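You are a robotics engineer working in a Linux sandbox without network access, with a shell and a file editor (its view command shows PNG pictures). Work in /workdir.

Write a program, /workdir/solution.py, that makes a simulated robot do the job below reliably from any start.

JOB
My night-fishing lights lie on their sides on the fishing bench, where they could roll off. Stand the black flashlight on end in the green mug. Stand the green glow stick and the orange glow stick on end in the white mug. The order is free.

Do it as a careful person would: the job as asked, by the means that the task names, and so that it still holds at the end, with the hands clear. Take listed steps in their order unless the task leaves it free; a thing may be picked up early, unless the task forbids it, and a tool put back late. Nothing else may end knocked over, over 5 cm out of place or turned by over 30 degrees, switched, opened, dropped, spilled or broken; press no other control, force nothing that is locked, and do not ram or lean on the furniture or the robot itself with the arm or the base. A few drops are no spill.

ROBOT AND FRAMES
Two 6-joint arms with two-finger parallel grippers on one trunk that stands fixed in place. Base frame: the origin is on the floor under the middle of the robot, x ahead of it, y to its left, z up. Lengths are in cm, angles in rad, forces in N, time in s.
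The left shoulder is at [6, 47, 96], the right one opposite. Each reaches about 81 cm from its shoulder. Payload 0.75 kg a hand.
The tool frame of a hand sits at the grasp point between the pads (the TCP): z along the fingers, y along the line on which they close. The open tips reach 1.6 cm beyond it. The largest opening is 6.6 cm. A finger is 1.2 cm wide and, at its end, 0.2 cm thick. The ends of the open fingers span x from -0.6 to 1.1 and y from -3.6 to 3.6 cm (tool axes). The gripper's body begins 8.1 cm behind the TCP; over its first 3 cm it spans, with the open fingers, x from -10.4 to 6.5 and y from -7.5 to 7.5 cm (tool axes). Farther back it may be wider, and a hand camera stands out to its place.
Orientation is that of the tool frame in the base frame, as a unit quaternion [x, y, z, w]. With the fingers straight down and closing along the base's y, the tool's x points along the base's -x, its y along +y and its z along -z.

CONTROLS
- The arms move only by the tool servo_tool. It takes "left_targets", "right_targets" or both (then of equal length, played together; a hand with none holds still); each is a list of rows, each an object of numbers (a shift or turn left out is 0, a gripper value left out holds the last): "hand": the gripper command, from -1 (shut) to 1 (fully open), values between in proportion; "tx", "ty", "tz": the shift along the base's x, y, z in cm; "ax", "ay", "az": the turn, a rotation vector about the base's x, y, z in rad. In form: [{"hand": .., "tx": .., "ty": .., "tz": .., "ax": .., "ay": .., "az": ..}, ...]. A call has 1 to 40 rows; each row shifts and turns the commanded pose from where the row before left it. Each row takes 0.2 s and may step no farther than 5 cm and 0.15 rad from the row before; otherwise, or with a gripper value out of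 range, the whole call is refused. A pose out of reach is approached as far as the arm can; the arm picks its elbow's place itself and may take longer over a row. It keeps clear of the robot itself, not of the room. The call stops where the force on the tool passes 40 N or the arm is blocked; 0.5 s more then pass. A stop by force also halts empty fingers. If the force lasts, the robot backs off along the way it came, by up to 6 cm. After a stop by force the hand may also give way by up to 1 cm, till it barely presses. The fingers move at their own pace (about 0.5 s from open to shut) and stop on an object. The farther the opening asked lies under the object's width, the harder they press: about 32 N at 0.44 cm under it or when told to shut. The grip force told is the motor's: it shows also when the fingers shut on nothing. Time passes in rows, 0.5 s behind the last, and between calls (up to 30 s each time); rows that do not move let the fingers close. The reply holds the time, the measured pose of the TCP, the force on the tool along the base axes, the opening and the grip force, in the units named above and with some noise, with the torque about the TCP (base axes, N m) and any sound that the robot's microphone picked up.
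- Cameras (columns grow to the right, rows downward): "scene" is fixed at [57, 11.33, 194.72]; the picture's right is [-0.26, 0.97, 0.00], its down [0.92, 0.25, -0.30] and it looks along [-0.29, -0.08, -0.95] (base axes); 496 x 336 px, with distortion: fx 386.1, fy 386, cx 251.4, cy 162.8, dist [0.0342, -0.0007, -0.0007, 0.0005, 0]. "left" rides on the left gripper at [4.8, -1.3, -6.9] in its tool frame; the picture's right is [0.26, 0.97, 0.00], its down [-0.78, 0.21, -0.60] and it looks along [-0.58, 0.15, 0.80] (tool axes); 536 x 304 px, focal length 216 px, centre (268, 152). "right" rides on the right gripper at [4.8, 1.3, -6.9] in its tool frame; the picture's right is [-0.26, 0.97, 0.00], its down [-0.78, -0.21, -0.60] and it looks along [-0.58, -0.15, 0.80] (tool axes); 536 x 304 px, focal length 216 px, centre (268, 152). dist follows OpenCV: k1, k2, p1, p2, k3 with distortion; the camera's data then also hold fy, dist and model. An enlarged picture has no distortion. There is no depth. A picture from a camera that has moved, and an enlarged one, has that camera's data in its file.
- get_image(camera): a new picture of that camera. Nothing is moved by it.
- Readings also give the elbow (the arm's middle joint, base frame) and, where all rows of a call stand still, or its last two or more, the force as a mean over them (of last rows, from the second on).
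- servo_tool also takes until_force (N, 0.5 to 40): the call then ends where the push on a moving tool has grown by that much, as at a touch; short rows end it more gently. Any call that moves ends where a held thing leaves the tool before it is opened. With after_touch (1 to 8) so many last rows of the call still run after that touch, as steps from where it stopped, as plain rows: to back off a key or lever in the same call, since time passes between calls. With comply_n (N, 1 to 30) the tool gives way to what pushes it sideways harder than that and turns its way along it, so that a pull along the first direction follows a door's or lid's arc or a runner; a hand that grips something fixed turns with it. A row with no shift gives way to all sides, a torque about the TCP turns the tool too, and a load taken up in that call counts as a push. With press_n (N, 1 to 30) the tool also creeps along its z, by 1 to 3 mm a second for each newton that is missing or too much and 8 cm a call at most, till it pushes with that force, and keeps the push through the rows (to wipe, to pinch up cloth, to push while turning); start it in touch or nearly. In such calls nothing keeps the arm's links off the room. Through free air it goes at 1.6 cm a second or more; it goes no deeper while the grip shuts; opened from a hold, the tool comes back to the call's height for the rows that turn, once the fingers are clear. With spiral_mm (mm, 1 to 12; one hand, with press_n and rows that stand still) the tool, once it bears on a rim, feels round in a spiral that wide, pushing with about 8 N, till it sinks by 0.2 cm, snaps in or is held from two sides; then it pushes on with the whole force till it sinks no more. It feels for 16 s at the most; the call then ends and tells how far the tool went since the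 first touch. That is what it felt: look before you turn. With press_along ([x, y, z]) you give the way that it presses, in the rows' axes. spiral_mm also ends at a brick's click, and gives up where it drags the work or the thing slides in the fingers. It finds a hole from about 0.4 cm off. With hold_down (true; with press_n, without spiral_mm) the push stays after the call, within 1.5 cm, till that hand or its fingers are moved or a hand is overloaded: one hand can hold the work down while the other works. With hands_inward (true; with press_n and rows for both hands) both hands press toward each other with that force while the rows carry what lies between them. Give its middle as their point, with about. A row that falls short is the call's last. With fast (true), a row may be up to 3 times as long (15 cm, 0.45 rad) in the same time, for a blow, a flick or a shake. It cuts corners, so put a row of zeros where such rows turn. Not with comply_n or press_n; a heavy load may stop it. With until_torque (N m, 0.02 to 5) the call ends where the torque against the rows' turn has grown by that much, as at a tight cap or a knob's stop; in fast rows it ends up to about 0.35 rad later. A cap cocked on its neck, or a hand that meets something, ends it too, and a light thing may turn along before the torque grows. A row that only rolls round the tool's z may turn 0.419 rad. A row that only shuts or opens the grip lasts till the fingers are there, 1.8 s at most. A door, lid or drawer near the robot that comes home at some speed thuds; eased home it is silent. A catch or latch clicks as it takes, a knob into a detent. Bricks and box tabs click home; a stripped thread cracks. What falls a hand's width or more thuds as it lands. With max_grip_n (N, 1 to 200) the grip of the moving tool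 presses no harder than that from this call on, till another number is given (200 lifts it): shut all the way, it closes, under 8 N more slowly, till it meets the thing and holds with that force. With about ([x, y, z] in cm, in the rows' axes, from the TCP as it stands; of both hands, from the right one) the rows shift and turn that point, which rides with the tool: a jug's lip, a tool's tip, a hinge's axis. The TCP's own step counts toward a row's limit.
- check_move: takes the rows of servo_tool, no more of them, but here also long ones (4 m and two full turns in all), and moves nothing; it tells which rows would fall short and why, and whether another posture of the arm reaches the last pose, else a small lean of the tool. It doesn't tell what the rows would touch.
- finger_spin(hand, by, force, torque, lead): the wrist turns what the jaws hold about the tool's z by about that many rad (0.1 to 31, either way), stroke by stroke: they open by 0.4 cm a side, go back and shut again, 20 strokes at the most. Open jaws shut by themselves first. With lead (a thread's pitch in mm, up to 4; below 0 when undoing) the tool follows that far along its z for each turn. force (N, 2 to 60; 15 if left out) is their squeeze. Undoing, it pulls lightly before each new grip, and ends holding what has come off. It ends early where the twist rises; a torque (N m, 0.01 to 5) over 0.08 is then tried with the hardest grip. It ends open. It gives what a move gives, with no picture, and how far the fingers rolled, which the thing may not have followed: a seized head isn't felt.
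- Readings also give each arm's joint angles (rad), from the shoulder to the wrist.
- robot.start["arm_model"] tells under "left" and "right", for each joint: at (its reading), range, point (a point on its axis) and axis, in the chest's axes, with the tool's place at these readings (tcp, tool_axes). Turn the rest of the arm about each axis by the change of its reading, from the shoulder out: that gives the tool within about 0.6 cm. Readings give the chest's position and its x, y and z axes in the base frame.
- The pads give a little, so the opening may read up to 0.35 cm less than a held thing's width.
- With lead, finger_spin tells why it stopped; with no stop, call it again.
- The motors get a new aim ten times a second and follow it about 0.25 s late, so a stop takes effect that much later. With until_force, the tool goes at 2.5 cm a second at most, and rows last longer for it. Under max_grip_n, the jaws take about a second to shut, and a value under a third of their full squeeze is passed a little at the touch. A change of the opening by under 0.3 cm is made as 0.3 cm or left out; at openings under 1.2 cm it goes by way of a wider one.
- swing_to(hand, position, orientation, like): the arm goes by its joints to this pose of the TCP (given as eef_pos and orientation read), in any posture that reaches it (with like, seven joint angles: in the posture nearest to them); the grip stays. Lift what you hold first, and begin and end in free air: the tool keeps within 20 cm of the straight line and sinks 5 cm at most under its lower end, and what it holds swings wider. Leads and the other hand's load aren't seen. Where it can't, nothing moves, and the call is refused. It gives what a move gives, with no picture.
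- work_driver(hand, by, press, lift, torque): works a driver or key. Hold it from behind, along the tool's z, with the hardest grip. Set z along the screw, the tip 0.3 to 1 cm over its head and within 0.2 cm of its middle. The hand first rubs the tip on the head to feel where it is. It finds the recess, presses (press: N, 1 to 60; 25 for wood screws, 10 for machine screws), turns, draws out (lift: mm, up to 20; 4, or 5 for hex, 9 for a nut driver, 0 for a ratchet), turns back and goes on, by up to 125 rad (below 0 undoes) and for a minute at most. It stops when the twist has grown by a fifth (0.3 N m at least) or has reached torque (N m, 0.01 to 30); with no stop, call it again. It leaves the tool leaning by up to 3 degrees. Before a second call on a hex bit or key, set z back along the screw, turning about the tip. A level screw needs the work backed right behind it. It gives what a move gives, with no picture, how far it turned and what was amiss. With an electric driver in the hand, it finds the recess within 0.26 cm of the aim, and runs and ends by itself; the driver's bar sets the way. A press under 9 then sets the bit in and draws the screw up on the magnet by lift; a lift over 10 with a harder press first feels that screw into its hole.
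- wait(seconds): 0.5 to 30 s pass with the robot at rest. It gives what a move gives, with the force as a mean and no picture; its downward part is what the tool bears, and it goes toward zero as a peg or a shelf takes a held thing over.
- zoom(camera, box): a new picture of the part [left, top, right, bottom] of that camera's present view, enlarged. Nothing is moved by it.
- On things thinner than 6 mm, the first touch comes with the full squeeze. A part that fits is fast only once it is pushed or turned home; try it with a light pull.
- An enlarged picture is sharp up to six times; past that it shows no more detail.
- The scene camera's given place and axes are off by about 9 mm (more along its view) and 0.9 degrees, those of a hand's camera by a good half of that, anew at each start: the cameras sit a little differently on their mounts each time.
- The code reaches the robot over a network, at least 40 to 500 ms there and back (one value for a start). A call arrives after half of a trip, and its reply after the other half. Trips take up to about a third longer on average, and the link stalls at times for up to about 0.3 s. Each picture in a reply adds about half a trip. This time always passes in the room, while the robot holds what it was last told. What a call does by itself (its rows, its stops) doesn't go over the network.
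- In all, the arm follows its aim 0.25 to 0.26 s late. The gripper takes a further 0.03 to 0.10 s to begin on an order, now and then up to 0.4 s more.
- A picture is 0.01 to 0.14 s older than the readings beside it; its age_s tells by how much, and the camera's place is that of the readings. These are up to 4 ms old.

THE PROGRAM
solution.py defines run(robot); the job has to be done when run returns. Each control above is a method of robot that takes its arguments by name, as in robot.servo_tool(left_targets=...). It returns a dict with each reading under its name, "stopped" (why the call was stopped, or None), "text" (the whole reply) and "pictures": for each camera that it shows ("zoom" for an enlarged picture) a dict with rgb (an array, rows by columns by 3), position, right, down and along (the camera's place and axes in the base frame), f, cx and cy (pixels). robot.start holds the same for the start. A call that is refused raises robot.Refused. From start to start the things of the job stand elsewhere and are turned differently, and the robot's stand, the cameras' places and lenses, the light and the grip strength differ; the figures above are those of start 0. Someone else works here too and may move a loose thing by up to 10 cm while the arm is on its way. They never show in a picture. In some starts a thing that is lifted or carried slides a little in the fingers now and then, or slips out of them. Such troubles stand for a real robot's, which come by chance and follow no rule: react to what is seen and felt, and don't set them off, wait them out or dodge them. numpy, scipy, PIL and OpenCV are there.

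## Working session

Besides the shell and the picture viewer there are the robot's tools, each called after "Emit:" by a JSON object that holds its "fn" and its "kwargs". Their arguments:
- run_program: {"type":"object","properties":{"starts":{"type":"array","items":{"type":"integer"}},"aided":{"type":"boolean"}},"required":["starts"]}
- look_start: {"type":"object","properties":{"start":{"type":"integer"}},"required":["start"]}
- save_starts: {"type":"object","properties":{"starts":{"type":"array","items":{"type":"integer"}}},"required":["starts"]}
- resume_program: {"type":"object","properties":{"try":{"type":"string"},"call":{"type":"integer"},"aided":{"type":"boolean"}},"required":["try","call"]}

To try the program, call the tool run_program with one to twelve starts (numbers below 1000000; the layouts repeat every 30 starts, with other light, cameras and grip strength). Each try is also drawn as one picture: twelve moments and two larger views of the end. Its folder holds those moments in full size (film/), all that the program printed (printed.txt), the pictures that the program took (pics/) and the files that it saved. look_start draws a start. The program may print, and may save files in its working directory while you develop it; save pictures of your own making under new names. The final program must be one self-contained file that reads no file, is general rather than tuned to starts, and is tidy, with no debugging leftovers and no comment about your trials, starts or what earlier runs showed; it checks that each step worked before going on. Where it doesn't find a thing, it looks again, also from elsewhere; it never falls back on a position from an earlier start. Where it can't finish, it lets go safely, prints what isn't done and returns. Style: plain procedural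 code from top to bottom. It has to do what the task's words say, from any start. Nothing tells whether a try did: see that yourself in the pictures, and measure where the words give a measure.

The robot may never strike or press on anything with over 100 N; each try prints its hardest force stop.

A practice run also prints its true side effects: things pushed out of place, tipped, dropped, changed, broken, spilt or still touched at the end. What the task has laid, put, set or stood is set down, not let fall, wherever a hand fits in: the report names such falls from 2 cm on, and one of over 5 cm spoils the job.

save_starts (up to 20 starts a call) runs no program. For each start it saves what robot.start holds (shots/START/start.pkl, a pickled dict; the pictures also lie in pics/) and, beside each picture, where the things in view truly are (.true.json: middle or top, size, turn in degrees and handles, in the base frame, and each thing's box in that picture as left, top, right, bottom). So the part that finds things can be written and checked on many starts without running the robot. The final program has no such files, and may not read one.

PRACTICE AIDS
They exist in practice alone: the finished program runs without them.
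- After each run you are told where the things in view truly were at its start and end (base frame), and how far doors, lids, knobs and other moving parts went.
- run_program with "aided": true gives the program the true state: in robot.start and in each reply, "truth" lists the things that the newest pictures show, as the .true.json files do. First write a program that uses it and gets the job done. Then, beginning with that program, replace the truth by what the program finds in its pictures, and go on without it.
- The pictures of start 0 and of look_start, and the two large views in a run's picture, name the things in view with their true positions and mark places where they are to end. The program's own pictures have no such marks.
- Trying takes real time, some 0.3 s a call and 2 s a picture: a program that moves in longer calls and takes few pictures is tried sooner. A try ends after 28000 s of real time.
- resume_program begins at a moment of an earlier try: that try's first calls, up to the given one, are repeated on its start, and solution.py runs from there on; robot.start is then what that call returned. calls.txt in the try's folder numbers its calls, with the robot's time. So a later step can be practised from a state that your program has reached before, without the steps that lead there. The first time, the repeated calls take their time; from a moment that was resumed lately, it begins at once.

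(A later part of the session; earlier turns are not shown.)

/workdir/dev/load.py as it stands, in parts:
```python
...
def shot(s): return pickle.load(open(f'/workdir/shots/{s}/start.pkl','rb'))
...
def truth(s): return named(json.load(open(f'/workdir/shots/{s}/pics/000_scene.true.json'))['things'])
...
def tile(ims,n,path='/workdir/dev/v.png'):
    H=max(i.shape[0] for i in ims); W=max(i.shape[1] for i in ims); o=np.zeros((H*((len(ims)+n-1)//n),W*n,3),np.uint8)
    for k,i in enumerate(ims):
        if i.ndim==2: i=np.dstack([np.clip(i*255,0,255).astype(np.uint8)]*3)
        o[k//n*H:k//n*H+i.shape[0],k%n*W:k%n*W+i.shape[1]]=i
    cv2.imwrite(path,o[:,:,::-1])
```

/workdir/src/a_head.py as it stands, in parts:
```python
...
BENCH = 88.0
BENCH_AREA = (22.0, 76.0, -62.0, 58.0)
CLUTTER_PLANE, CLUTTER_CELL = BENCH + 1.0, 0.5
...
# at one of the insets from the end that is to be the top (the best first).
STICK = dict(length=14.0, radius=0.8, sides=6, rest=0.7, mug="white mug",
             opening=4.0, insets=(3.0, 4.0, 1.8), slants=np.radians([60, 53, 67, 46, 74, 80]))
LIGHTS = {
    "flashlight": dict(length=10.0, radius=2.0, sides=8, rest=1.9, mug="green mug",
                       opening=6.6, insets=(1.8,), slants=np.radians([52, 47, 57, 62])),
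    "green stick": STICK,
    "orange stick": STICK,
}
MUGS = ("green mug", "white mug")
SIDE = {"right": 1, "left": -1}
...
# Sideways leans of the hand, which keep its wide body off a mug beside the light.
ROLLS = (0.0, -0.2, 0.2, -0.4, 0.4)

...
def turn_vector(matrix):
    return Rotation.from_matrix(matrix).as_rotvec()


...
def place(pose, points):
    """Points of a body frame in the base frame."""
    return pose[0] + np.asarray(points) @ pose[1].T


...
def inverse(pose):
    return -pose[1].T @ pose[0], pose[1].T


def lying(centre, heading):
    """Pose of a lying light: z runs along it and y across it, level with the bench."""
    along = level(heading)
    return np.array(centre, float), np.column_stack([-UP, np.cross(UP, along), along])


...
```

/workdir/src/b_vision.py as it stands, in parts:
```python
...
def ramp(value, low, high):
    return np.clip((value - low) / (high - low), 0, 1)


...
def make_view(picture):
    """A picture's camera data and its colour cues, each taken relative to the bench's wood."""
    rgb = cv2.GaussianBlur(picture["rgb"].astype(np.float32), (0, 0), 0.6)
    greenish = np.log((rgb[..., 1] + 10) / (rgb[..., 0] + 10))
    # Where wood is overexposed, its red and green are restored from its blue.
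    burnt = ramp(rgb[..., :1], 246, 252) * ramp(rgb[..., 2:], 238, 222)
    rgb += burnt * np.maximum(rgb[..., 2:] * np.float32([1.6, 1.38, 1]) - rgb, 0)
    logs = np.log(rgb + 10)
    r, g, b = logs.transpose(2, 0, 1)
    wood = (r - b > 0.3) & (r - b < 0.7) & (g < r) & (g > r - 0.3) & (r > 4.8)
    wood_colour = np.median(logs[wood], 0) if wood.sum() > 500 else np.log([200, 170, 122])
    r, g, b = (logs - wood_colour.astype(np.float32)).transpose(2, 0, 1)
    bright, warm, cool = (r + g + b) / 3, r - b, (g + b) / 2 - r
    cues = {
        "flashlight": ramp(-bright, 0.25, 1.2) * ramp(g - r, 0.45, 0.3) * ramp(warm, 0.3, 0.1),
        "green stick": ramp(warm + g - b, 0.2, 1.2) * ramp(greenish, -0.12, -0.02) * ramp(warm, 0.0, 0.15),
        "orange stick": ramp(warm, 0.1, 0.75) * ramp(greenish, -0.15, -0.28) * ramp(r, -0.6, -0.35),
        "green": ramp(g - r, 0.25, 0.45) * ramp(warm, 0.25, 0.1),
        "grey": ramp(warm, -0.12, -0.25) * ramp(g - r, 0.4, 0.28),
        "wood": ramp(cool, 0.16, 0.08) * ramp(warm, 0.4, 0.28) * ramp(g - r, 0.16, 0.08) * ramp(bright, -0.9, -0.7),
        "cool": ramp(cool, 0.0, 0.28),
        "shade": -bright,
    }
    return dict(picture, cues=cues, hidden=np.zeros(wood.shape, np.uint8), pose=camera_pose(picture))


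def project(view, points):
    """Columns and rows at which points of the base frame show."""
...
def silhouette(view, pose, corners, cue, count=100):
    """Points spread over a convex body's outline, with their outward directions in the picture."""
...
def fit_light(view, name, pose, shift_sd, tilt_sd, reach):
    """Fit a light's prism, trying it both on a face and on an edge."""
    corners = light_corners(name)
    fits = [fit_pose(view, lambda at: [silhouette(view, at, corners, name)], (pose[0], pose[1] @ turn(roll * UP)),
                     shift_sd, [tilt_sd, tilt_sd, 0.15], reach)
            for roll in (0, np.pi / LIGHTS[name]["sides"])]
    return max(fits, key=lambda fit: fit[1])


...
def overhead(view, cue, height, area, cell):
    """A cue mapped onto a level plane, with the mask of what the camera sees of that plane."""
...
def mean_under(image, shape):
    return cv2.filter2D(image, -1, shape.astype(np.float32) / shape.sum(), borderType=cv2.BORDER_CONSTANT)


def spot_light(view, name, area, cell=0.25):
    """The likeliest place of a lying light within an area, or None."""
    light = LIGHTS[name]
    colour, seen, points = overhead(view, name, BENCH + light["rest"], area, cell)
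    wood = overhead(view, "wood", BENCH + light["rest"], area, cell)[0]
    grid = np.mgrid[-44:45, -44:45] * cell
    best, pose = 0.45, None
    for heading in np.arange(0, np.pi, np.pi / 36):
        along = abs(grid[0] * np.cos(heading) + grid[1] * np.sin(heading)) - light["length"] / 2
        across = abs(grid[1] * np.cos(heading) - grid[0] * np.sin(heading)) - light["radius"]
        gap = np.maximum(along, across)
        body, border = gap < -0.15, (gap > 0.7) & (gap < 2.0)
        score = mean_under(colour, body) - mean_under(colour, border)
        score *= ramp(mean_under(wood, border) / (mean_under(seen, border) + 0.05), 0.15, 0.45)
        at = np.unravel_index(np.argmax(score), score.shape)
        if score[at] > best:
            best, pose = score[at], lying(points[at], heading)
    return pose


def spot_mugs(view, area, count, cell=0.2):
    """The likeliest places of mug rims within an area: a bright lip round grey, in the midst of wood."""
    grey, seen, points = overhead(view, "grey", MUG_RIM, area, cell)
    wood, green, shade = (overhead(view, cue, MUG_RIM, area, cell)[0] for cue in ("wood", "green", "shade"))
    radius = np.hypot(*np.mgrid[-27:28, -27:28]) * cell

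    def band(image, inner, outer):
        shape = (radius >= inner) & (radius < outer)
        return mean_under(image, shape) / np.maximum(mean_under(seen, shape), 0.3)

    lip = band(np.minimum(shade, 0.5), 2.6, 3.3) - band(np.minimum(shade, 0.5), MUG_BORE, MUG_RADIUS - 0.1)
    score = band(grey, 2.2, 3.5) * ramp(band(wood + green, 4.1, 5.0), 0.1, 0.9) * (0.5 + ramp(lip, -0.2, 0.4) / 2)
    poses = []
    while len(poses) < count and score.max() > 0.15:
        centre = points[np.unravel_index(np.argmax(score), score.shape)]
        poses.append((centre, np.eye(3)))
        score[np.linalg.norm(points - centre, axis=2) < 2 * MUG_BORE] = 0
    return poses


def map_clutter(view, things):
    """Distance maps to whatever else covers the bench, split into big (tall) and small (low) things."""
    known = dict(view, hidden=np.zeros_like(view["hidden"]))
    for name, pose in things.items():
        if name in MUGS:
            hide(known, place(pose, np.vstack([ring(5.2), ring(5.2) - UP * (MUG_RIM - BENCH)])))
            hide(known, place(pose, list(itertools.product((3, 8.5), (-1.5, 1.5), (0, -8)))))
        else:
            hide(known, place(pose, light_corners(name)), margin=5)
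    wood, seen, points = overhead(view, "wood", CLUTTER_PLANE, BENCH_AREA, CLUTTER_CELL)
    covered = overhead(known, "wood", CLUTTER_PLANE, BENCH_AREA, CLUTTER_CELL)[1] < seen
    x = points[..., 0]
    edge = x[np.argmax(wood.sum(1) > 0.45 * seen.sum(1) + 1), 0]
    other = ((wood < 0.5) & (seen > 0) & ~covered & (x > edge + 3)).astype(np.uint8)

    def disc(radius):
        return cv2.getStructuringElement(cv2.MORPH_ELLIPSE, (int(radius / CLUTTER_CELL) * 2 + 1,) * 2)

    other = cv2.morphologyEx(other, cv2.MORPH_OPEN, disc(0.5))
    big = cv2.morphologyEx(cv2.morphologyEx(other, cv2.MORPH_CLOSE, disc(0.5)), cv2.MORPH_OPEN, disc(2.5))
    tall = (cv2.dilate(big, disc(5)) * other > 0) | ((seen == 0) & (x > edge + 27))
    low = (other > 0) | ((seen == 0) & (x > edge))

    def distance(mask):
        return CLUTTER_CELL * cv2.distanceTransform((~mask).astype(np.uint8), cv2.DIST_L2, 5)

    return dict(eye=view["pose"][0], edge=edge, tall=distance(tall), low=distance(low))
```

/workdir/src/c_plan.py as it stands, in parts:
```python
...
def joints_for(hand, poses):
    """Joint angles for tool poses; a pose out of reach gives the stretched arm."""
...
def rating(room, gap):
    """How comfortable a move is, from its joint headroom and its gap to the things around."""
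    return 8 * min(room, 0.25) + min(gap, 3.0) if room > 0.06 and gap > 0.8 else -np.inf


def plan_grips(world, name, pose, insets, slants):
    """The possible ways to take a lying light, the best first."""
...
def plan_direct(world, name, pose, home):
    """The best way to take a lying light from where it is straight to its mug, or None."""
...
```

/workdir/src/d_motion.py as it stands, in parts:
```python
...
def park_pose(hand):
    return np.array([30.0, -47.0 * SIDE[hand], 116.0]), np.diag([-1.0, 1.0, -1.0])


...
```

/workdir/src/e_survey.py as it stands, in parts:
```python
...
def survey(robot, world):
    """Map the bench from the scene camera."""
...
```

Emit:
{"fn": "run_program", "kwargs": {"starts": [0,1,3,10,12,19], "aided": true}}

```text
start 0: the program ran to its end; ended at 26 s after 11 calls; force stops 0; side effects: none; picture: runs/006_start0/film.png
truly, at the start (base frame, cm): flashlight middle [39.4, -29.0, 90.0], turned 99.0 degrees; mug middle [51.1, -28.0, 92.7], turned -100.0 degrees; glow stick middle [46.9, -14.5, 88.7], turned -133.0 degrees; mug middle [46.5, 4.5, 92.7], turned 171.0 degrees; glow stick middle [40.2, 16.4, 88.7], turned 165.0 degrees; aerator switch middle [49.4, 32.5, 98.5], turned to -0.0 degrees (shut 0.0, open 50.0); minnow pail middle [63.1, 32.0, 96.0], turned -90.0 degrees; ice maker start button middle [62.1, -26.0, 94.0], slid to -0.0 (shut 0.0, open 0.4); morel mushroom middle [47.3, -46.8, 89.3], turned 164.0 degrees; ice maker lid middle [72.7, -19.8, 109.4], turned to -0.0 degrees (shut 0.0, open 100.0)
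truly, at the end (base frame, cm): flashlight middle [39.4, -29.0, 90.0], turned 99.0 degrees; mug middle [51.1, -28.0, 92.7], turned -100.0 degrees; glow stick middle [46.9, -14.5, 88.7], turned -133.0 degrees; mug middle [46.5, 4.5, 92.7], turned 171.0 degrees; glow stick middle [40.2, 16.4, 88.7], turned 165.0 degrees; aerator switch middle [49.4, 32.5, 98.5], turned to -0.0 degrees (shut 0.0, open 50.0); morel mushroom middle [47.3, -46.8, 89.3], turned 164.0 degrees; morel mushroom middle [47.2, -51.9, 89.3], turned 172.0 degrees; morel mushroom middle [58.3, -47.2, 89.3], turned -163.0 degrees; morel mushroom middle [58.2, -51.9, 89.3], turned 172.0 degrees; morel mushroom middle [58.2, -42.1, 89.3], turned -176.0 degrees; minnow pail middle [63.1, 32.0, 96.0], turned -90.0 degrees; ice maker start button middle [62.1, -26.0, 94.0], slid to -0.0 (shut 0.0, open 0.4); dehydrator door middle [57.0, -80.4, 103.2], turned to 0.0 degrees (shut 0.0, open 120.0)
truly, parts that move: aerator switch turns from 0 (shut) to 50 (open) degrees: -0 at the start, -0 to -0 on the way, -0 at the end; ice maker start button slides from 0 (shut) to 4 (open) mm: -0 at the start, -0 to -0 on the way, -0 at the end; ice maker lid turns from 0 (shut) to 100 (open) degrees: -0 at the start, -0 to -0 on the way, -0 at the end; dehydrator door turns from 0 (shut) to 120 (open) degrees: 0 at the start, 0 to 0 on the way, 0 at the end
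right True [-0.47 -1.01  0.  ] [-0.84  1.6  -0.02] 0.9785714285714285
left True [-0.58 -1.47  0.  ] [0.99 2.23 0.03] 0.9637681159420289
real time 40 cpu 3

start 1: the program ran to its end; ended at 26 s after 11 calls; force stops 0; side effects: none; picture: runs/006_start1/film.png
truly, at the start (base frame, cm): flashlight middle [35.5, -33.2, 90.0], turned 13.0 degrees; mug middle [41.0, -22.4, 92.7], turned -11.0 degrees; glow stick middle [43.3, -10.7, 88.7], turned 24.0 degrees; mug middle [42.1, 8.9, 92.7], turned -163.0 degrees; glow stick middle [40.6, 24.9, 88.7], turned 121.0 degrees; aerator switch middle [44.4, 37.5, 98.5], turned to -0.0 degrees (shut 0.0, open 50.0); minnow pail middle [58.1, 37.0, 96.0], turned -90.0 degrees; ice maker start button middle [57.1, -21.0, 94.0], slid to -0.0 (shut 0.0, open 0.4); ice maker lid middle [67.7, -14.8, 109.4], turned to -0.0 degrees (shut 0.0, open 100.0); morel mushroom middle [42.3, -41.8, 89.3], turned 164.0 degrees; morel mushroom middle [53.2, -37.1, 89.3], turned -176.0 degrees; morel mushroom middle [42.2, -46.9, 89.3], turned 172.0 degrees; ice maker middle [68.0, -14.8, 98.2], turned -90.0 degrees; morel mushroom middle [53.3, -42.2, 89.3], turned -163.0 degrees
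truly, at the end (base frame, cm): flashlight middle [35.5, -33.2, 90.0], turned 13.0 degrees; mug middle [41.0, -22.4, 92.7], turned -11.0 degrees; glow stick middle [43.3, -10.7, 88.7], turned 24.0 degrees; mug middle [42.1, 8.9, 92.7], turned -163.0 degrees; glow stick middle [40.6, 24.9, 88.7], turned 121.0 degrees; aerator switch middle [44.4, 37.5, 98.5], turned to -0.0 degrees (shut 0.0, open 50.0); morel mushroom middle [42.2, -46.9, 89.3], turned 172.0 degrees; morel mushroom middle [42.3, -41.8, 89.3], turned 164.0 degrees; minnow pail middle [58.1, 37.0, 96.0], turned -90.0 degrees; morel mushroom middle [53.2, -46.9, 89.3], turned 172.0 degrees; morel mushroom middle [53.3, -42.2, 89.3], turned -163.0 degrees; morel mushroom middle [53.2, -37.1, 89.3], turned -176.0 degrees; dehydrator door middle [52.0, -75.4, 103.2], turned to 0.0 degrees (shut 0.0, open 120.0); ice maker start button middle [57.1, -21.0, 94.0], slid to -0.0 (shut 0.0, open 0.4)
truly, parts that move: aerator switch turns from 0 (shut) to 50 (open) degrees: -0 at the start, -0 to -0 on the way, -0 at the end; ice maker start button slides from 0 (shut) to 4 (open) mm: -0 at the start, -0 to -0 on the way, -0 at the end; ice maker lid turns from 0 (shut) to 100 (open) degrees: -0 at the start, -0 to -0 on the way, -0 at the end; dehydrator door turns from 0 (shut) to 120 (open) degrees: 0 at the start, 0 to 0 on the way, 0 at the end
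right True [-0.84 -0.23  0.  ] [-1.37  1.32 -0.01] 0.9929078014184397
left True [-0.99 -0.23  0.  ] [-1.46  1.64  0.05] 0.9513888888888888
real time 41 cpu 4

start 3: the program ran to its end; ended at 31 s after 11 calls; force stops 0; side effects: none; picture: runs/006_start3/film.png
truly, at the start (base frame, cm): flashlight middle [32.3, -20.6, 90.0], turned 83.0 degrees; mug middle [46.7, -14.1, 92.7], turned 1.0 degrees; glow stick middle [36.4, -2.2, 88.7], turned -140.0 degrees; mug middle [45.2, 13.6, 92.7], turned -2.0 degrees; glow stick middle [38.2, 27.9, 88.7], turned 72.0 degrees; ice maker start button middle [57.1, -16.0, 94.0], slid to -0.0 (shut 0.0, open 0.4); morel mushroom middle [42.3, -36.8, 89.3], turned 164.0 degrees; aerator switch middle [44.4, 42.5, 98.5], turned to -0.0 degrees (shut 0.0, open 50.0); ice maker lid middle [67.7, -9.8, 109.4], turned to -0.0 degrees (shut 0.0, open 100.0); morel mushroom middle [53.3, -32.1, 89.3], turned -176.0 degrees; morel mushroom middle [42.2, -41.9, 89.3], turned 172.0 degrees
truly, at the end (base frame, cm): flashlight middle [32.3, -20.6, 90.0], turned 83.0 degrees; mug middle [46.7, -14.1, 92.7], turned 1.0 degrees; glow stick middle [36.4, -2.2, 88.7], turned -140.0 degrees; mug middle [45.2, 13.6, 92.7], turned -2.0 degrees; glow stick middle [38.2, 27.9, 88.7], turned 72.0 degrees; aerator switch middle [44.4, 42.5, 98.5], turned to -0.0 degrees (shut 0.0, open 50.0); morel mushroom middle [42.2, -41.9, 89.3], turned 172.0 degrees; morel mushroom middle [42.3, -36.8, 89.3], turned 164.0 degrees; minnow pail middle [58.1, 42.0, 96.0], turned -90.0 degrees; dehydrator door middle [52.0, -70.4, 103.2], turned to 0.0 degrees (shut 0.0, open 120.0); morel mushroom middle [53.3, -41.9,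 89.3], turned 172.0 degrees; morel mushroom middle [53.3, -37.2, 89.3], turned -163.0 degrees; morel mushroom middle [53.3, -32.1, 89.3], turned -176.0 degrees
truly, parts that move: ice maker start button slides from 0 (shut) to 4 (open) mm: -0 at the start, -0 to -0 on the way, -0 at the end; aerator switch turns from 0 (shut) to 50 (open) degrees: -0 at the start, -0 to -0 on the way, -0 at the end; ice maker lid turns from 0 (shut) to 100 (open) degrees: -0 at the start, -0 to -0 on the way, -0 at the end; dehydrator door turns from 0 (shut) to 120 (open) degrees: 0 at the start, 0 to 0 on the way, 0 at the end
right True [0.34 0.33 0.  ] [-3.01  3.   -0.04] 0.9788732394366197
left True [0.29 1.29 0.  ] [4.08 3.22 0.08] 1.0
real time 47 cpu 4

start 10: the program ran to its end; ended at 30 s after 11 calls; force stops 0; side effects: none; picture: runs/006_start10/film.png
truly, at the start (base frame, cm): flashlight middle [33.6, -26.2, 90.0], turned -95.0 degrees; mug middle [41.7, -13.5, 92.7], turned 27.0 degrees; glow stick middle [45.9, -3.2, 88.7], turned -15.0 degrees; mug middle [43.0, 12.7, 92.7], turned -99.0 degrees; glow stick middle [38.2, 28.5, 88.7], turned -108.0 degrees; ice maker start button middle [57.1, -16.0, 94.0], slid to -0.0 (shut 0.0, open 0.4); aerator switch middle [44.4, 42.5, 98.5], turned to -0.0 degrees (shut 0.0, open 50.0); morel mushroom middle [42.3, -36.8, 89.3], turned 164.0 degrees; ice maker lid middle [67.7, -9.8, 109.4], turned to -0.0 degrees (shut 0.0, open 100.0); morel mushroom middle [53.2, -32.1, 89.3], turned -176.0 degrees; morel mushroom middle [42.2, -41.9, 89.3], turned 172.0 degrees
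truly, at the end (base frame, cm): flashlight middle [33.6, -26.2, 90.0], turned -95.0 degrees; mug middle [41.7, -13.5, 92.7], turned 27.0 degrees; glow stick middle [45.9, -3.2, 88.7], turned -15.0 degrees; mug middle [43.0, 12.7, 92.7], turned -99.0 degrees; glow stick middle [38.2, 28.5, 88.7], turned -108.0 degrees; aerator switch middle [44.4, 42.5, 98.5], turned to -0.0 degrees (shut 0.0, open 50.0); morel mushroom middle [42.2, -41.9, 89.3], turned 172.0 degrees; morel mushroom middle [42.3, -36.8, 89.3], turned 164.0 degrees; minnow pail middle [58.1, 42.0, 96.0], turned -90.0 degrees; dehydrator door middle [52.0, -70.4, 103.2], turned to 0.0 degrees (shut 0.0, open 120.0); morel mushroom middle [53.2, -41.9, 89.3], turned 172.0 degrees; morel mushroom middle [53.3, -37.2, 89.3], turned -163.0 degrees; morel mushroom middle [53.2, -32.1, 89.3], turned -176.0 degrees
truly, parts that move: ice maker start button slides from 0 (shut) to 4 (open) mm: -0 at the start, -0 to -0 on the way, -0 at the end; aerator switch turns from 0 (shut) to 50 (open) degrees: -0 at the start, -0 to -0 on the way, -0 at the end; ice maker lid turns from 0 (shut) to 100 (open) degrees: -0 at the start, -0 to -0 on the way, -0 at the end; dehydrator door turns from 0 (shut) to 120 (open) degrees: 0 at the start, 0 to 0 on the way, 0 at the end
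right True [-1.58 -0.22  0.  ] [-0.64  1.83 -0.01] 1.0
left True [-1.51 -0.67  0.  ] [-1.46  1.38  0.03] 0.9788732394366197
real time 47 cpu 4

start 12: the program ran to its end; ended at 28 s after 11 calls; force stops 0; side effects: none; picture: runs/006_start12/film.png
truly, at the start (base frame, cm): flashlight middle [38.0, -31.5, 90.0], turned -82.0 degrees; mug middle [49.6, -23.4, 92.7], turned 4.0 degrees; glow stick middle [40.4, -12.5, 88.7], turned 137.0 degrees; mug middle [43.4, 3.2, 92.7], turned -117.0 degrees; glow stick middle [39.9, 18.3, 88.7], turned 73.0 degrees; aerator switch middle [49.4, 37.5, 98.5], turned to -0.0 degrees (shut 0.0, open 50.0); minnow pail middle [63.1, 37.0, 96.0], turned -90.0 degrees; morel mushroom middle [47.3, -41.8, 89.3], turned 164.0 degrees; morel mushroom middle [47.2, -46.9, 89.3], turned 172.0 degrees; ice maker start button middle [62.1, -21.0, 94.0], slid to -0.0 (shut 0.0, open 0.4); morel mushroom middle [58.2, -37.1, 89.3], turned -176.0 degrees
truly, at the end (base frame, cm): flashlight middle [38.0, -31.5, 90.0], turned -82.0 degrees; mug middle [49.6, -23.4, 92.7], turned 4.0 degrees; glow stick middle [40.4, -12.5, 88.7], turned 137.0 degrees; mug middle [43.4, 3.2, 92.7], turned -117.0 degrees; glow stick middle [39.9, 18.3, 88.7], turned 73.0 degrees; aerator switch middle [49.4, 37.5, 98.5], turned to -0.0 degrees (shut 0.0, open 50.0); morel mushroom middle [47.2, -46.9, 89.3], turned 172.0 degrees; morel mushroom middle [47.3, -41.8, 89.3], turned 164.0 degrees; minnow pail middle [63.1, 37.0, 96.0], turned -90.0 degrees; morel mushroom middle [58.2, -46.9, 89.3], turned 172.0 degrees; morel mushroom middle [58.3, -42.2, 89.3], turned -163.0 degrees; morel mushroom middle [58.2, -37.1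, 89.3], turned -176.0 degrees; dehydrator door middle [57.0, -75.4, 103.2], turned to 0.0 degrees (shut 0.0, open 120.0)
truly, parts that move: aerator switch turns from 0 (shut) to 50 (open) degrees: -0 at the start, -0 to -0 on the way, -0 at the end; ice maker start button slides from 0 (shut) to 4 (open) mm: -0 at the start, -0 to -0 on the way, -0 at the end; dehydrator door turns from 0 (shut) to 120 (open) degrees: 0 at the start, 0 to 0 on the way, 0 at the end; ice maker lid turns from 0 (shut) to 100 (open) degrees: -0 at the start, -0 to -0 on the way, -0 at the end
right True [-0.14  0.04  0.  ] [-2.4   1.33 -0.  ] 0.9784172661870504
left True [-0.39 -1.16  0.  ] [-1.14  0.18  0.  ] 0.9928571428571429
real time 44 cpu 3

start 19: the program ran to its end; ended at 28 s after 11 calls; force stops 0; side effects: none; picture: runs/006_start19/film.png
truly, at the start (base frame, cm): flashlight middle [33.6, -20.2, 90.0], turned -83.0 degrees; mug middle [45.8, -7.6, 92.7], turned 61.0 degrees; glow stick middle [43.5, 5.4, 88.7], turned 168.0 degrees; mug middle [42.1, 21.6, 92.7], turned -61.0 degrees; glow stick middle [43.6, 33.4, 88.7], turned -169.0 degrees; morel mushroom middle [42.3, -26.8, 89.3], turned 164.0 degrees; ice maker start button middle [57.1, -6.0, 94.0], slid to -0.0 (shut 0.0, open 0.4); morel mushroom middle [42.2, -31.9, 89.3], turned 172.0 degrees; morel mushroom middle [53.3, -22.1, 89.3], turned -176.0 degrees; aerator switch middle [44.4, 52.5, 98.5], turned to -0.0 degrees (shut 0.0, open 50.0); morel mushroom middle [53.3, -27.2, 89.3], turned -163.0 degrees; ice maker lid middle [67.7, 0.2, 109.4], turned to -0.0 degrees (shut 0.0, open 100.0); morel mushroom middle [53.3, -31.9, 89.3], turned 172.0 degrees
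truly, at the end (base frame, cm): flashlight middle [33.6, -20.2, 90.0], turned -83.0 degrees; mug middle [45.8, -7.6, 92.7], turned 61.0 degrees; glow stick middle [43.5, 5.4, 88.7], turned 168.0 degrees; mug middle [42.1, 21.6, 92.7], turned -61.0 degrees; glow stick middle [43.6, 33.4, 88.7], turned -169.0 degrees; aerator switch middle [44.4, 52.5, 98.5], turned to -0.0 degrees (shut 0.0, open 50.0); dehydrator door middle [52.0, -60.4, 103.2], turned to 0.0 degrees (shut 0.0, open 120.0); minnow pail middle [58.1, 52.0, 96.0], turned -90.0 degrees; morel mushroom middle [42.2, -31.9, 89.3], turned 172.0 degrees; morel mushroom middle [42.3, -26.8, 89.3], turned 164.0 degrees; food dehydrator middle [69.3, -60.0, 106.7], turned -90.0 degrees; dehydrator upper tray middle [70.4, -60.0, 104.3], slid to 0.0 (shut 0.0, open 22.0)
truly, parts that move: ice maker start button slides from 0 (shut) to 4 (open) mm: -0 at the start, -0 to -0 on the way, -0 at the end; aerator switch turns from 0 (shut) to 50 (open) degrees: -0 at the start, -0 to -0 on the way, -0 at the end; ice maker lid turns from 0 (shut) to 100 (open) degrees: -0 at the start, -0 to -0 on the way, -0 at the end; dehydrator door turns from 0 (shut) to 120 (open) degrees: 0 at the start, 0 to 0 on the way, 0 at the end; dehydrator upper tray slides from 0 (shut) to 220 (open) mm: 0 at the start, 0 to 0 on the way, 0 at the end
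right True [ 0.37 -0.17  0.  ] [-2.15  2.85 -0.07] 0.9787234042553191
left True [-0.32  0.9   0.  ] [0.39 1.33 0.03] 0.9710144927536232
real time 40 cpu 4
```

```bash
cd /workdir; cat >> dev/load.py <<'E'
def log(r): return pickle.load(open(glob.glob(f'/workdir/runs/{r}*/log.pkl')[0],'rb'))
class Replay:
    """serves logged pictures in order"""
    def __init__(s,L,i=1): s.L,s.i,s.start=L,i,L[0][2]
    def nxt(s,name):
        while s.L[s.i][0]!=name: s.i+=1
        s.i+=1; return s.L[s.i-1][2]
    def get_image(s,**k): return s.nxt('get_image')
    def zoom(s,**k): return s.nxt('zoom')
    def servo_tool(s,**k): return s.nxt('servo_tool')
E
cat > dev/t_survey.py <<'E'
import sys; exec(open('/workdir/dev/load.py').read())
ims=[]
HOME={h:joints_for(h,[park_pose(h)])[0] for h in SIDE}
for d in sorted(glob.glob(f'/workdir/runs/{sys.argv[1]}*')):
    s=int(d.split('start')[1]); L=pickle.load(open(d+'/log.pkl','rb')); T=truth(s%30); R=Replay(L)
    W=dict(things={},standing=[],scene_shift=np.zeros(3)); survey(R,W)
    o=[]
    for n in W['things']:
        p=W['things'][n]; e=(T[n][0]-p[0])[:2]
        a=np.degrees(turn_vector(T[n][1]@p[1].T)[2]) if n in MUGS else np.degrees(np.arcsin(np.cross(p[1][:,2],T[n][1][:,2])[2]))
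        o.append(f'{e}{a:.0f}')
    print(s,W['clutter']['edge'],*o)
    sc=[l[2]['pictures']['scene'] for l in L if l[0]=='get_image' and 'scene' in l[2]['pictures']][0]
    c=W['clutter']; v=make_view(sc); px=project(v,overhead(v,'wood',89,BENCH_AREA,.5)[2]).astype(np.float32)
    im=cv2.remap(sc['rgb'],px[...,0],px[...,1],cv2.INTER_LINEAR); im=cv2.resize(im,None,fx=2,fy=2)
    for k,col in (('low',(0,255,255)),('tall',(255,0,0))):
        cv2.drawContours(im,cv2.findContours(cv2.resize((c[k]==0).astype(np.uint8),None,fx=2,fy=2),cv2.RETR_LIST,cv2.CHAIN_APPROX_NONE)[0],-1,col,1)
    ims.append(im)
    o=[]
    for n in LIGHTS:
        p=plan_direct(W,n,W['things'][n],HOME)
        o.append(f"{n[:5]}: {p['hand'][0]} {np.degrees(p['hold'][0]):.0f} i{p['hold'][1]} r{p['roll']:4.1f} g{p['gap']:.1f} {p['score']:.1f}" if p else f"{n[:5]}: NONE g{len(plan_grips(W,n,W['things'][n],LIGHTS[n]['insets'],LIGHTS[n]['slants']))}    ")
    print('      ',' | '.join(o))
tile(ims,3)
E
python dev/t_survey.py 006
```

```text
0 36.0 [-0.29 -1.06]0 [-0.46 -1.22]1 [-0.38 -1.38]3 [-0.59 -1.51]-1 [-0.68 -1.54]0
       flash: r 52 i1.8 r-0.4 g2.7 7.6 | green: NONE g3     | orang: l 60 i3.0 r 0.0 g2.0 8.2
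1 31.0 [-0.28  0.28]-6 [-0.11  0.16]-3 [-0.26  0.21]-1 [-0.27  0.2 ]-0 [-0.39  0.32]1
       flash: r 62 i1.8 r-0.4 g2.9 6.9 | green: NONE g0     | orang: l 60 i3.0 r 0.0 g1.2 7.4
10 31.0 [-0.99 -0.47]-3 [-1.06 -0.42]6 [-0.69 -0.45]0 [-2.08  0.02]-0 [-1.21 -0.42]-1
       flash: r 52 i1.8 r 0.0 g2.6 8.4 | green: l 53 i3.0 r-0.4 g1.4 6.4 | orang: l 74 i4.0 r-0.2 g1.9 6.8
12 35.5 [-0.27 -0.41]-6 [ 0.13 -0.98]-2 [-0.09 -0.52]-2 [-19.33 -46.87]17Traceback (most recent call last):
  File "/workdir/dev/t_survey.py", line 21, in <module>
    p=plan_direct(W,n,W['things'][n],HOME)
                      ~~~~~~~~~~~^^^
KeyError: 'orange stick'
```

View /workdir/dev/v.png

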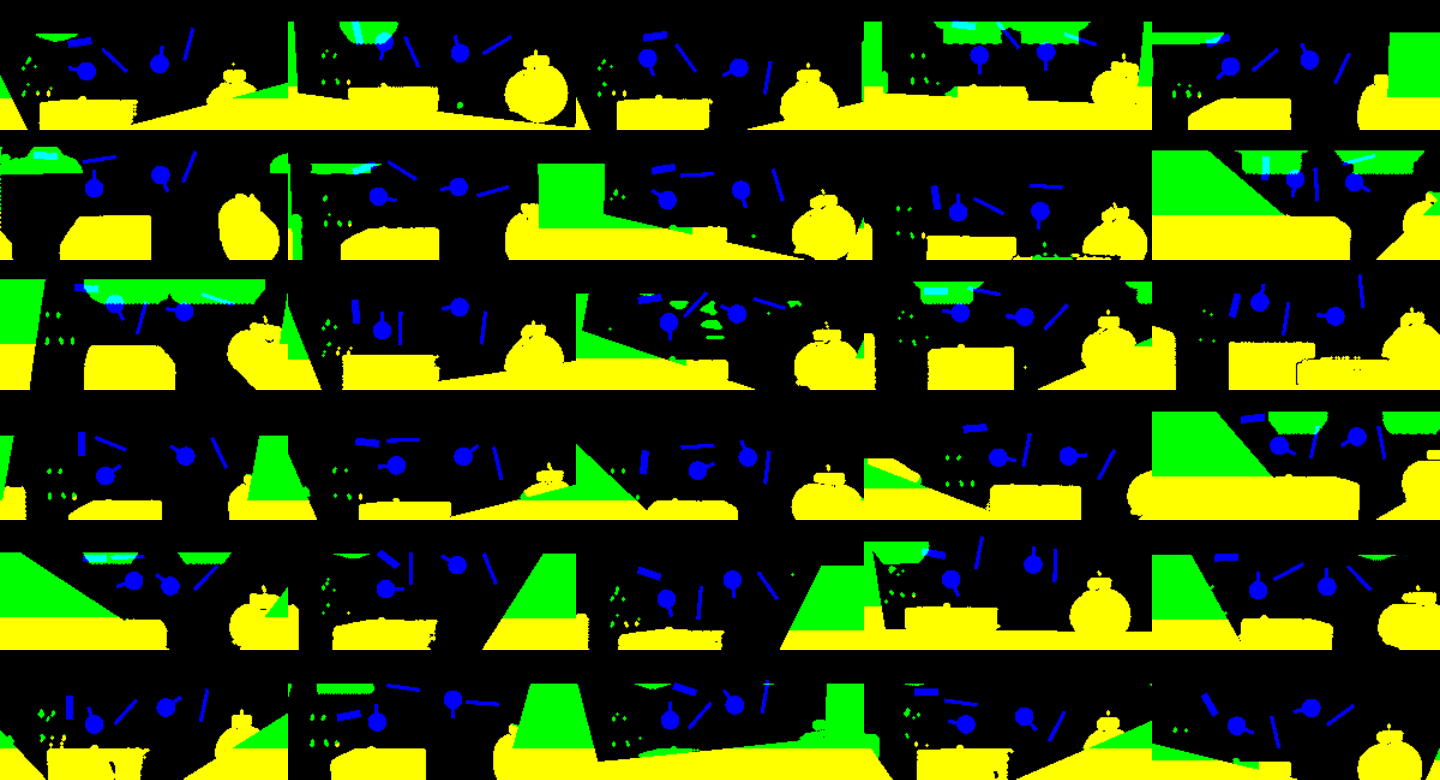

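```bash
cd /workdir; cat > dev/t_x.py <<'E'
import sys; exec(open('/workdir/dev/load.py').read())
L=log('006_start12'); P=[p for l in L[1:] for p in l[2].get('pictures',{}).values()]
v=make_view(P[0]); T=truth(12)
tile([P[0]['rgb'],v['cues']['green stick'],v['cues']['orange stick']]+[p['rgb'] for p in P[1:]],3)
for n in LIGHTS:
    px=project(v,T[n][0]).round().astype(int); print(n,P[0]['rgb'][px[1]-4:px[1]+5,px[0]].tolist())
px=project(v,T['orange stick'][0]).round().astype(int);print(P[0]['rgb'][px[1]-10,px[0]-20:px[0]+20:5].tolist())
E
python dev/t_x.py
```

```text
flashlight [[107, 108, 107], [106, 106, 105], [105, 104, 103], [98, 97, 96], [89, 88, 86], [78, 77, 74], [70, 69, 66], [65, 63, 60], [64, 60, 56]]
green stick [[255, 255, 193], [255, 255, 180], [255, 255, 162], [254, 253, 141], [252, 252, 125], [252, 253, 112], [253, 253, 104], [254, 253, 98], [253, 253, 93]]
orange stick [[251, 251, 217], [255, 255, 240], [255, 255, 248], [255, 255, 241], [255, 231, 196], [222, 153, 99], [232, 162, 105], [235, 180, 128], [236, 195, 144]]
[[255, 255, 216], [255, 255, 229], [255, 255, 237], [254, 254, 230], [255, 255, 234], [255, 255, 245], [255, 255, 250], [255, 255, 239]]
```

View /workdir/dev/v.png

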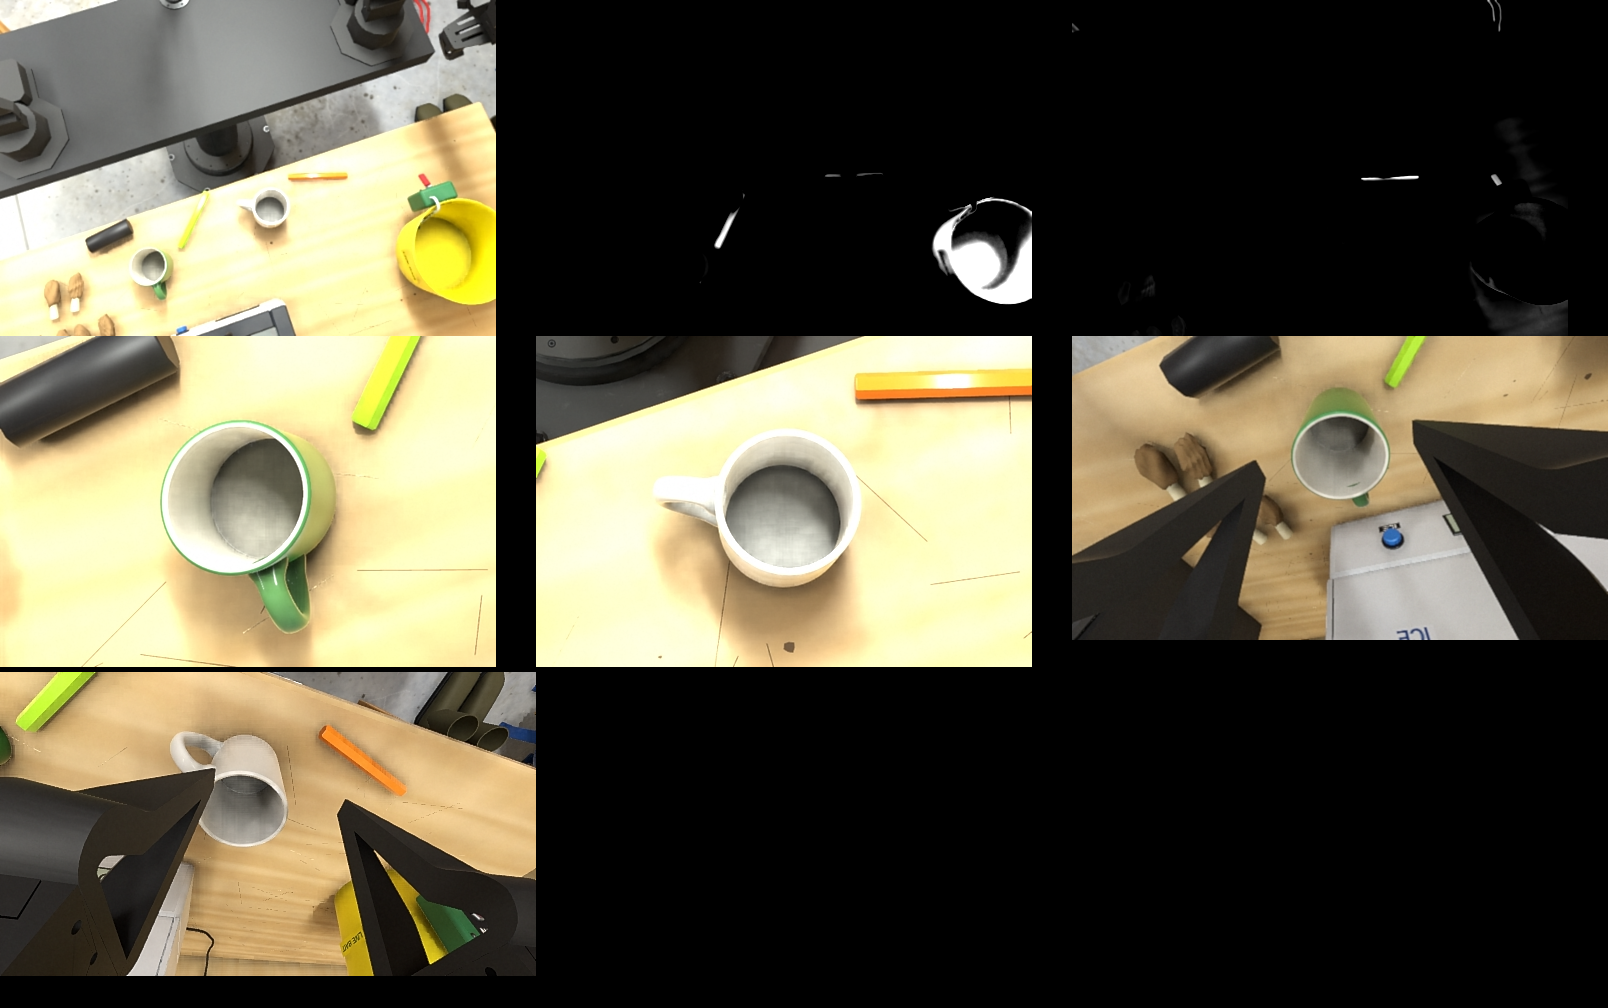

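```bash
cd /workdir; python - <<'E'
a=open('src/a_head.py').read()
a=a.replace('''STICK = dict(length=14.0,''','''STICK = dict(cue="stick", length=14.0,''').replace('''"flashlight": dict(length=10.0,''','''"flashlight": dict(cue="flashlight", length=10.0,''')
a=a.replace("ROLLS = (0.0, -0.2, 0.2, -0.4, 0.4)","ROLLS = (0.0, -0.18, 0.18, -0.36, 0.36, -0.52, 0.52)")
open('src/a_head.py','w').write(a)
b=open('src/b_vision.py').read()
b=b.replace('''        "green stick": ramp(warm + g - b''','''        "stick": ramp(np.maximum(np.maximum(r, g), np.where(clipped, 0.1, -9)) - b, 0.15, 0.8)
        * ramp(np.maximum(r, g), -0.75, -0.45) * ramp(warm, -0.15, 0.0),
        "green stick": ramp(warm + g - b''')
b=b.replace('''    # Where wood is''','''    clipped = rgb[..., :2].max(2) > 248
    # Where wood is''')
b=b.replace("silhouette(view, at, corners, name)]","silhouette(view, at, corners, LIGHTS[name][\"cue\"])]")
old=b[b.index('def spot_light'):b.index('def spot_mugs')]
new='''def spot_lights(view, name, area, count, cell=0.25):
    """The likeliest poses within an area of a lying light of this kind: its colour in the midst of wood."""
    light = LIGHTS[name]
    colour, seen, points = overhead(view, light["cue"], BENCH + light["rest"], area, cell)
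    wood = overhead(view, "wood", BENCH + light["rest"], area, cell)[0]
    grid = np.mgrid[-38:39, -38:39] * cell
    headings, scores = np.arange(0, np.pi, np.pi / 36), []
    for heading in headings:
        along = abs(grid[0] * np.cos(heading) + grid[1] * np.sin(heading)) - light["length"] / 2
        across = abs(grid[1] * np.cos(heading) - grid[0] * np.sin(heading)) - light["radius"]
        gap = np.maximum(along, across)
        body, border = gap < -0.15, (gap > 0.7) & (gap < 2.0)
        contrast = mean_under(colour, body) - mean_under(colour, border) * (1 if name == "flashlight" else 2)
        scores.append(contrast * ramp(mean_under(wood, border) / (mean_under(seen, border) + 0.05), 0.1, 0.4))
    score, best, poses = np.max(scores, 0), np.argmax(scores, 0), []
    while len(poses) < count and score.max() > 0.2:
        at = np.unravel_index(np.argmax(score), score.shape)
        poses.append(lying(points[at], headings[best[at]]))
        x, y, z = np.moveaxis(abs(place(inverse(poses[-1]), points)), -1, 0)
        score[(y < light["radius"] + 1.0) & (z < light["length"])] = 0
    return poses


'''
b=b.replace(old,new)
b=b.replace('''    x = points[..., 0]
    edge = x[np.argmax(wood.sum(1) > 0.45 * seen.sum(1) + 1), 0]
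''','''    x, edge = points[..., 0], bench_edge(view)
''')
b=b.replace('''def map_clutter(''','''def bench_edge(view):
    """The x of the bench's front edge."""
    wood, seen, points = overhead(view, "wood", BENCH, BENCH_AREA, CLUTTER_CELL)
    share = wood.sum(1) / (seen.sum(1) + 1)
    return points[np.argmax(share > 0.6 * share.max()), 0, 0]


def map_clutter(''')
open('src/b_vision.py','w').write(b)
c=open('src/c_plan.py').read()
c=c.replace("8 * min(room, 0.25) + min(gap, 3.0) if","8 * min(room, 0.25) + 1.5 * min(gap, 2.0) if")
open('src/c_plan.py','w').write(c)
E
cat > dev/t_scene.py <<'E'
import sys; exec(open('/workdir/dev/load.py').read())
V=[(s,shot(s)['pictures']['scene']) for s in range(40)]+[(int(d.split('start')[1]),[l[2]['pictures']['scene'] for l in pickle.load(open(d+'/log.pkl','rb')) if l[0]=='get_image'][0]) for d in glob.glob('/workdir/runs/006*')]
for s,p in V:
    v=make_view(p); T=truth(s); e=bench_edge(v); o=[]
    for n,ns in (('flashlight',['flashlight']),('green stick',['green stick','orange stick'])):
        for P in spot_lights(v,n,(e-8,)+BENCH_AREA[1:],len(ns)+1):
            if P[0][0]<e: continue
            f=fit_light(v,n,P,[1,1,.03],.03,3); d=min(np.linalg.norm(T[m][0]-f[0][0]) for m in ns)
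            o.append(f"{n[0]}{'+' if d<4.5 else '-'}{f[2]:.2f}")
    print(s,e,*o,end='\n' if s%3==2 else '  |  ')
E
python dev/t_scene.py
```

```text
Traceback (most recent call last):
  File "/workdir/dev/t_scene.py", line 2, in <module>
    V=[(s,shot(s)['pictures']['scene']) for s in range(40)]+[(int(d.split('start')[1]),[l[2]['pictures']['scene'] for l in pickle.load(open(d+'/log.pkl','rb')) if l[0]=='get_image'][0]) for d in glob.glob('/workdir/runs/006*')]
                                                                                        ~~~~~~~~~~~~~~~~^^^^^^^^^
KeyError: 'scene'
```

```bash
cd /workdir; python - <<'E'
exec(open('/workdir/dev/load.py').read())
for d in sorted(glob.glob('/workdir/runs/006*')):
    L=pickle.load(open(d+'/log.pkl','rb')); print(d,[(l[0][:5],list(l[2].get('pictures',{}))) for l in L])
E
ls runs/006_start19 runs/006_start19/pics; cat runs/006_start19/calls.txt | cut -c1-200
```

```text
/workdir/runs/006_start0 [('start', ['scene', 'right', 'left']), ('servo', []), ('servo', []), ('get_i', ['scene']), ('zoom', ['zoom']), ('zoom', ['zoom']), ('servo', []), ('get_i', ['right']), ('servo', []), ('servo', []), ('get_i', ['left']), ('servo', [])]
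/workdir/runs/006_start1 [('start', ['scene', 'right', 'left']), ('servo', []), ('servo', []), ('get_i', ['scene']), ('zoom', ['zoom']), ('zoom', ['zoom']), ('servo', []), ('get_i', ['right']), ('servo', []), ('servo', []), ('get_i', ['left']), ('servo', [])]
/workdir/runs/006_start10 [('start', ['scene', 'right', 'left']), ('servo', []), ('servo', []), ('get_i', ['scene']), ('zoom', ['zoom']), ('zoom', ['zoom']), ('servo', []), ('get_i', ['right']), ('servo', []), ('servo', []), ('get_i', ['left']), ('servo', [])]
/workdir/runs/006_start12 [('start', ['scene', 'right', 'left']), ('servo', []), ('servo', []), ('get_i', ['scene']), ('zoom', ['zoom']), ('zoom', ['zoom']), ('servo', []), ('get_i', ['right']), ('servo', []), ('servo', []), ('get_i', ['left']), ('servo', [])]
/workdir/runs/006_start19 [('start', ['scene', 'right', 'left']), ('servo', []), ('servo', []), ('get_i', ['scene']), ('zoom', ['zoom']), ('zoom', ['zoom']), ('servo', []), ('get_i', ['right']), ('servo', []), ('servo', []), ('get_i', ['left']), ('servo', [])]
/workdir/runs/006_start3 [('start', ['scene', 'right', 'left']), ('servo', []), ('servo', []), ('get_i', ['scene']), ('zoom', ['zoom']), ('zoom', ['zoom']), ('servo', []), ('get_i', ['right']), ('servo', []), ('servo', []), ('get_i', ['left']), ('servo', [])]
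runs/006_start19:
calls.txt
film
film.png
log.pkl
pics
printed.txt
solution.py

runs/006_start19/pics:
000_left.json
000_left.png
000_right.json
000_right.png
000_scene.json
000_scene.png
003_scene.json
003_scene.png
004_zoom.json
004_zoom.png
005_zoom.json
005_zoom.png
008_right.json
008_right.png
012_left.json
012_left.png
1 2.6 s servo_tool
2 4.6 s servo_tool
3 4.8 s get_image
4 5.2 s zoom
5 5.4 s zoom
6 13.8 s servo_tool
7 13.9 s get_image
8 19.7 s servo_tool
9 23.3 s servo_tool
10 23.5 s get_image
11 27.5 s servo_tool
```

```bash
cd /workdir; sed -i "s/\[l\[2\]\['pictures'\]\['scene'\] for l in/[l[2]['pictures'].get('scene') for l in/" dev/t_scene.py; python dev/t_scene.py
```

```text
0 35.5 f+1.00 f-0.86 g+0.99 g-0.27 g+0.70  |  1 30.5 f+0.97 f-0.37 g+0.98 g+0.98 g-0.14  |  2 36.0 f+0.94 f-0.87 g+1.00 g+0.85 g-0.31
3 30.0 f-0.16 g+0.99 g+0.93  |  4 38.0 f+0.96 g+0.98 g-0.79 g-0.02  |  5 28.0 f+0.97 f-0.35 g+1.00 g+1.00
6 35.0 f-0.82 f-0.58 g+0.97 g+0.83  |  7 36.0 f+0.50 g+0.85 g+0.72 g+0.13  |  8 40.5 f-0.38 f+1.00 g+1.00 g+0.83 g-0.17
9 29.5 f+0.75 g+0.98 g+0.97 g-0.18  |  10 32.0 f+1.00 g+0.92 g+0.63 g+0.23  |  11 36.5 f+0.95 f-0.76 g+1.00 g+0.60 g-0.14
12 35.5 f+0.92 g+0.85 g+0.81 g-0.28  |  13 32.5 f-0.34 f-0.50 g+0.99 g+0.93 g-0.32  |  14 28.0 f+0.99 f-0.38 g+1.00 g+0.64 g-0.14
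15 40.0 f+0.96 f-0.53 g+0.87 g+0.78 g+0.16  |  16 39.0 f+1.00 g+0.84 g+0.82 g-0.33  |  17 39.5 f+0.98 g+1.00 g+0.94 g-0.11
18 34.0 f+0.55 f-0.37 g+1.00 g+0.82 g-0.15  |  19 30.0 f+0.71 f-0.32 g+0.99 g+0.92 g-0.41  |  20 36.0 f+0.90 g+1.00 g+1.00 g-0.29
21 36.0 f-0.37 f+0.98 g+1.00 g+1.00 g-0.13  |  22 38.5 f-0.37 f+0.99 g+0.99 g+0.98  |  23 31.5 f+0.96 f-0.35 g+0.98 g+0.71 g-0.12
24 35.5 f+0.90 g+0.93 g+0.79 g-0.17  |  25 35.0 f+0.89 f-0.56 g+0.90 g-0.20 g+0.63  |  26 36.0 f+0.97 g+0.96 g+0.89
27 34.5 f+0.85 g+0.97 g-0.32 g+0.92  |  28 37.5 f+0.58 f-0.13 g+0.94 g-0.36 g+0.75  |  29 40.5 f+0.99 f-0.26 g+1.00 g+1.00 g-0.13
30 36.0 f+0.81 f-0.37 g+0.89 g-0.27 g+0.87  |  31 30.5 f+1.00 f-0.32 g+1.00 g+1.00  |  32 35.5 f+0.98 f-0.31 g+0.98 g+0.69 g-0.02
33 31.0 f+0.42 g+0.94 g+0.37 g-0.14  |  34 36.0 f+0.54 f-0.22 g+1.00 g+0.86 g-0.24  |  35 30.0 f-0.41 f-0.24 g+1.00 g+0.91 g-0.15
36 36.0 f+0.91 f-0.38 g+0.93 g+0.80  |  37 34.0 f+0.74 f-0.76 g+0.75 g+0.68 g+0.16  |  38 40.5 f-0.37 f+1.00 g+1.00 g+0.92 g-0.18
39 30.0 f+0.99 f-0.29 g+0.99 g+0.79  |  19 30.0 f+0.55 g+0.97 g+0.87 g-0.32  |  12 35.5 f+0.92 g+0.84 g+0.82 g-0.13  |  0 35.5 f+0.97 f-0.87 g+0.99 g-0.28 g+0.68  |  3 30.0 f+0.85 f-0.16 g+0.99 g+0.93 g-0.23  |  1 30.5 f+0.97 g+0.99 g+0.98 g-0.14  |  10 31.0 f+1.00 g+0.95 g+0.79  |  
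```

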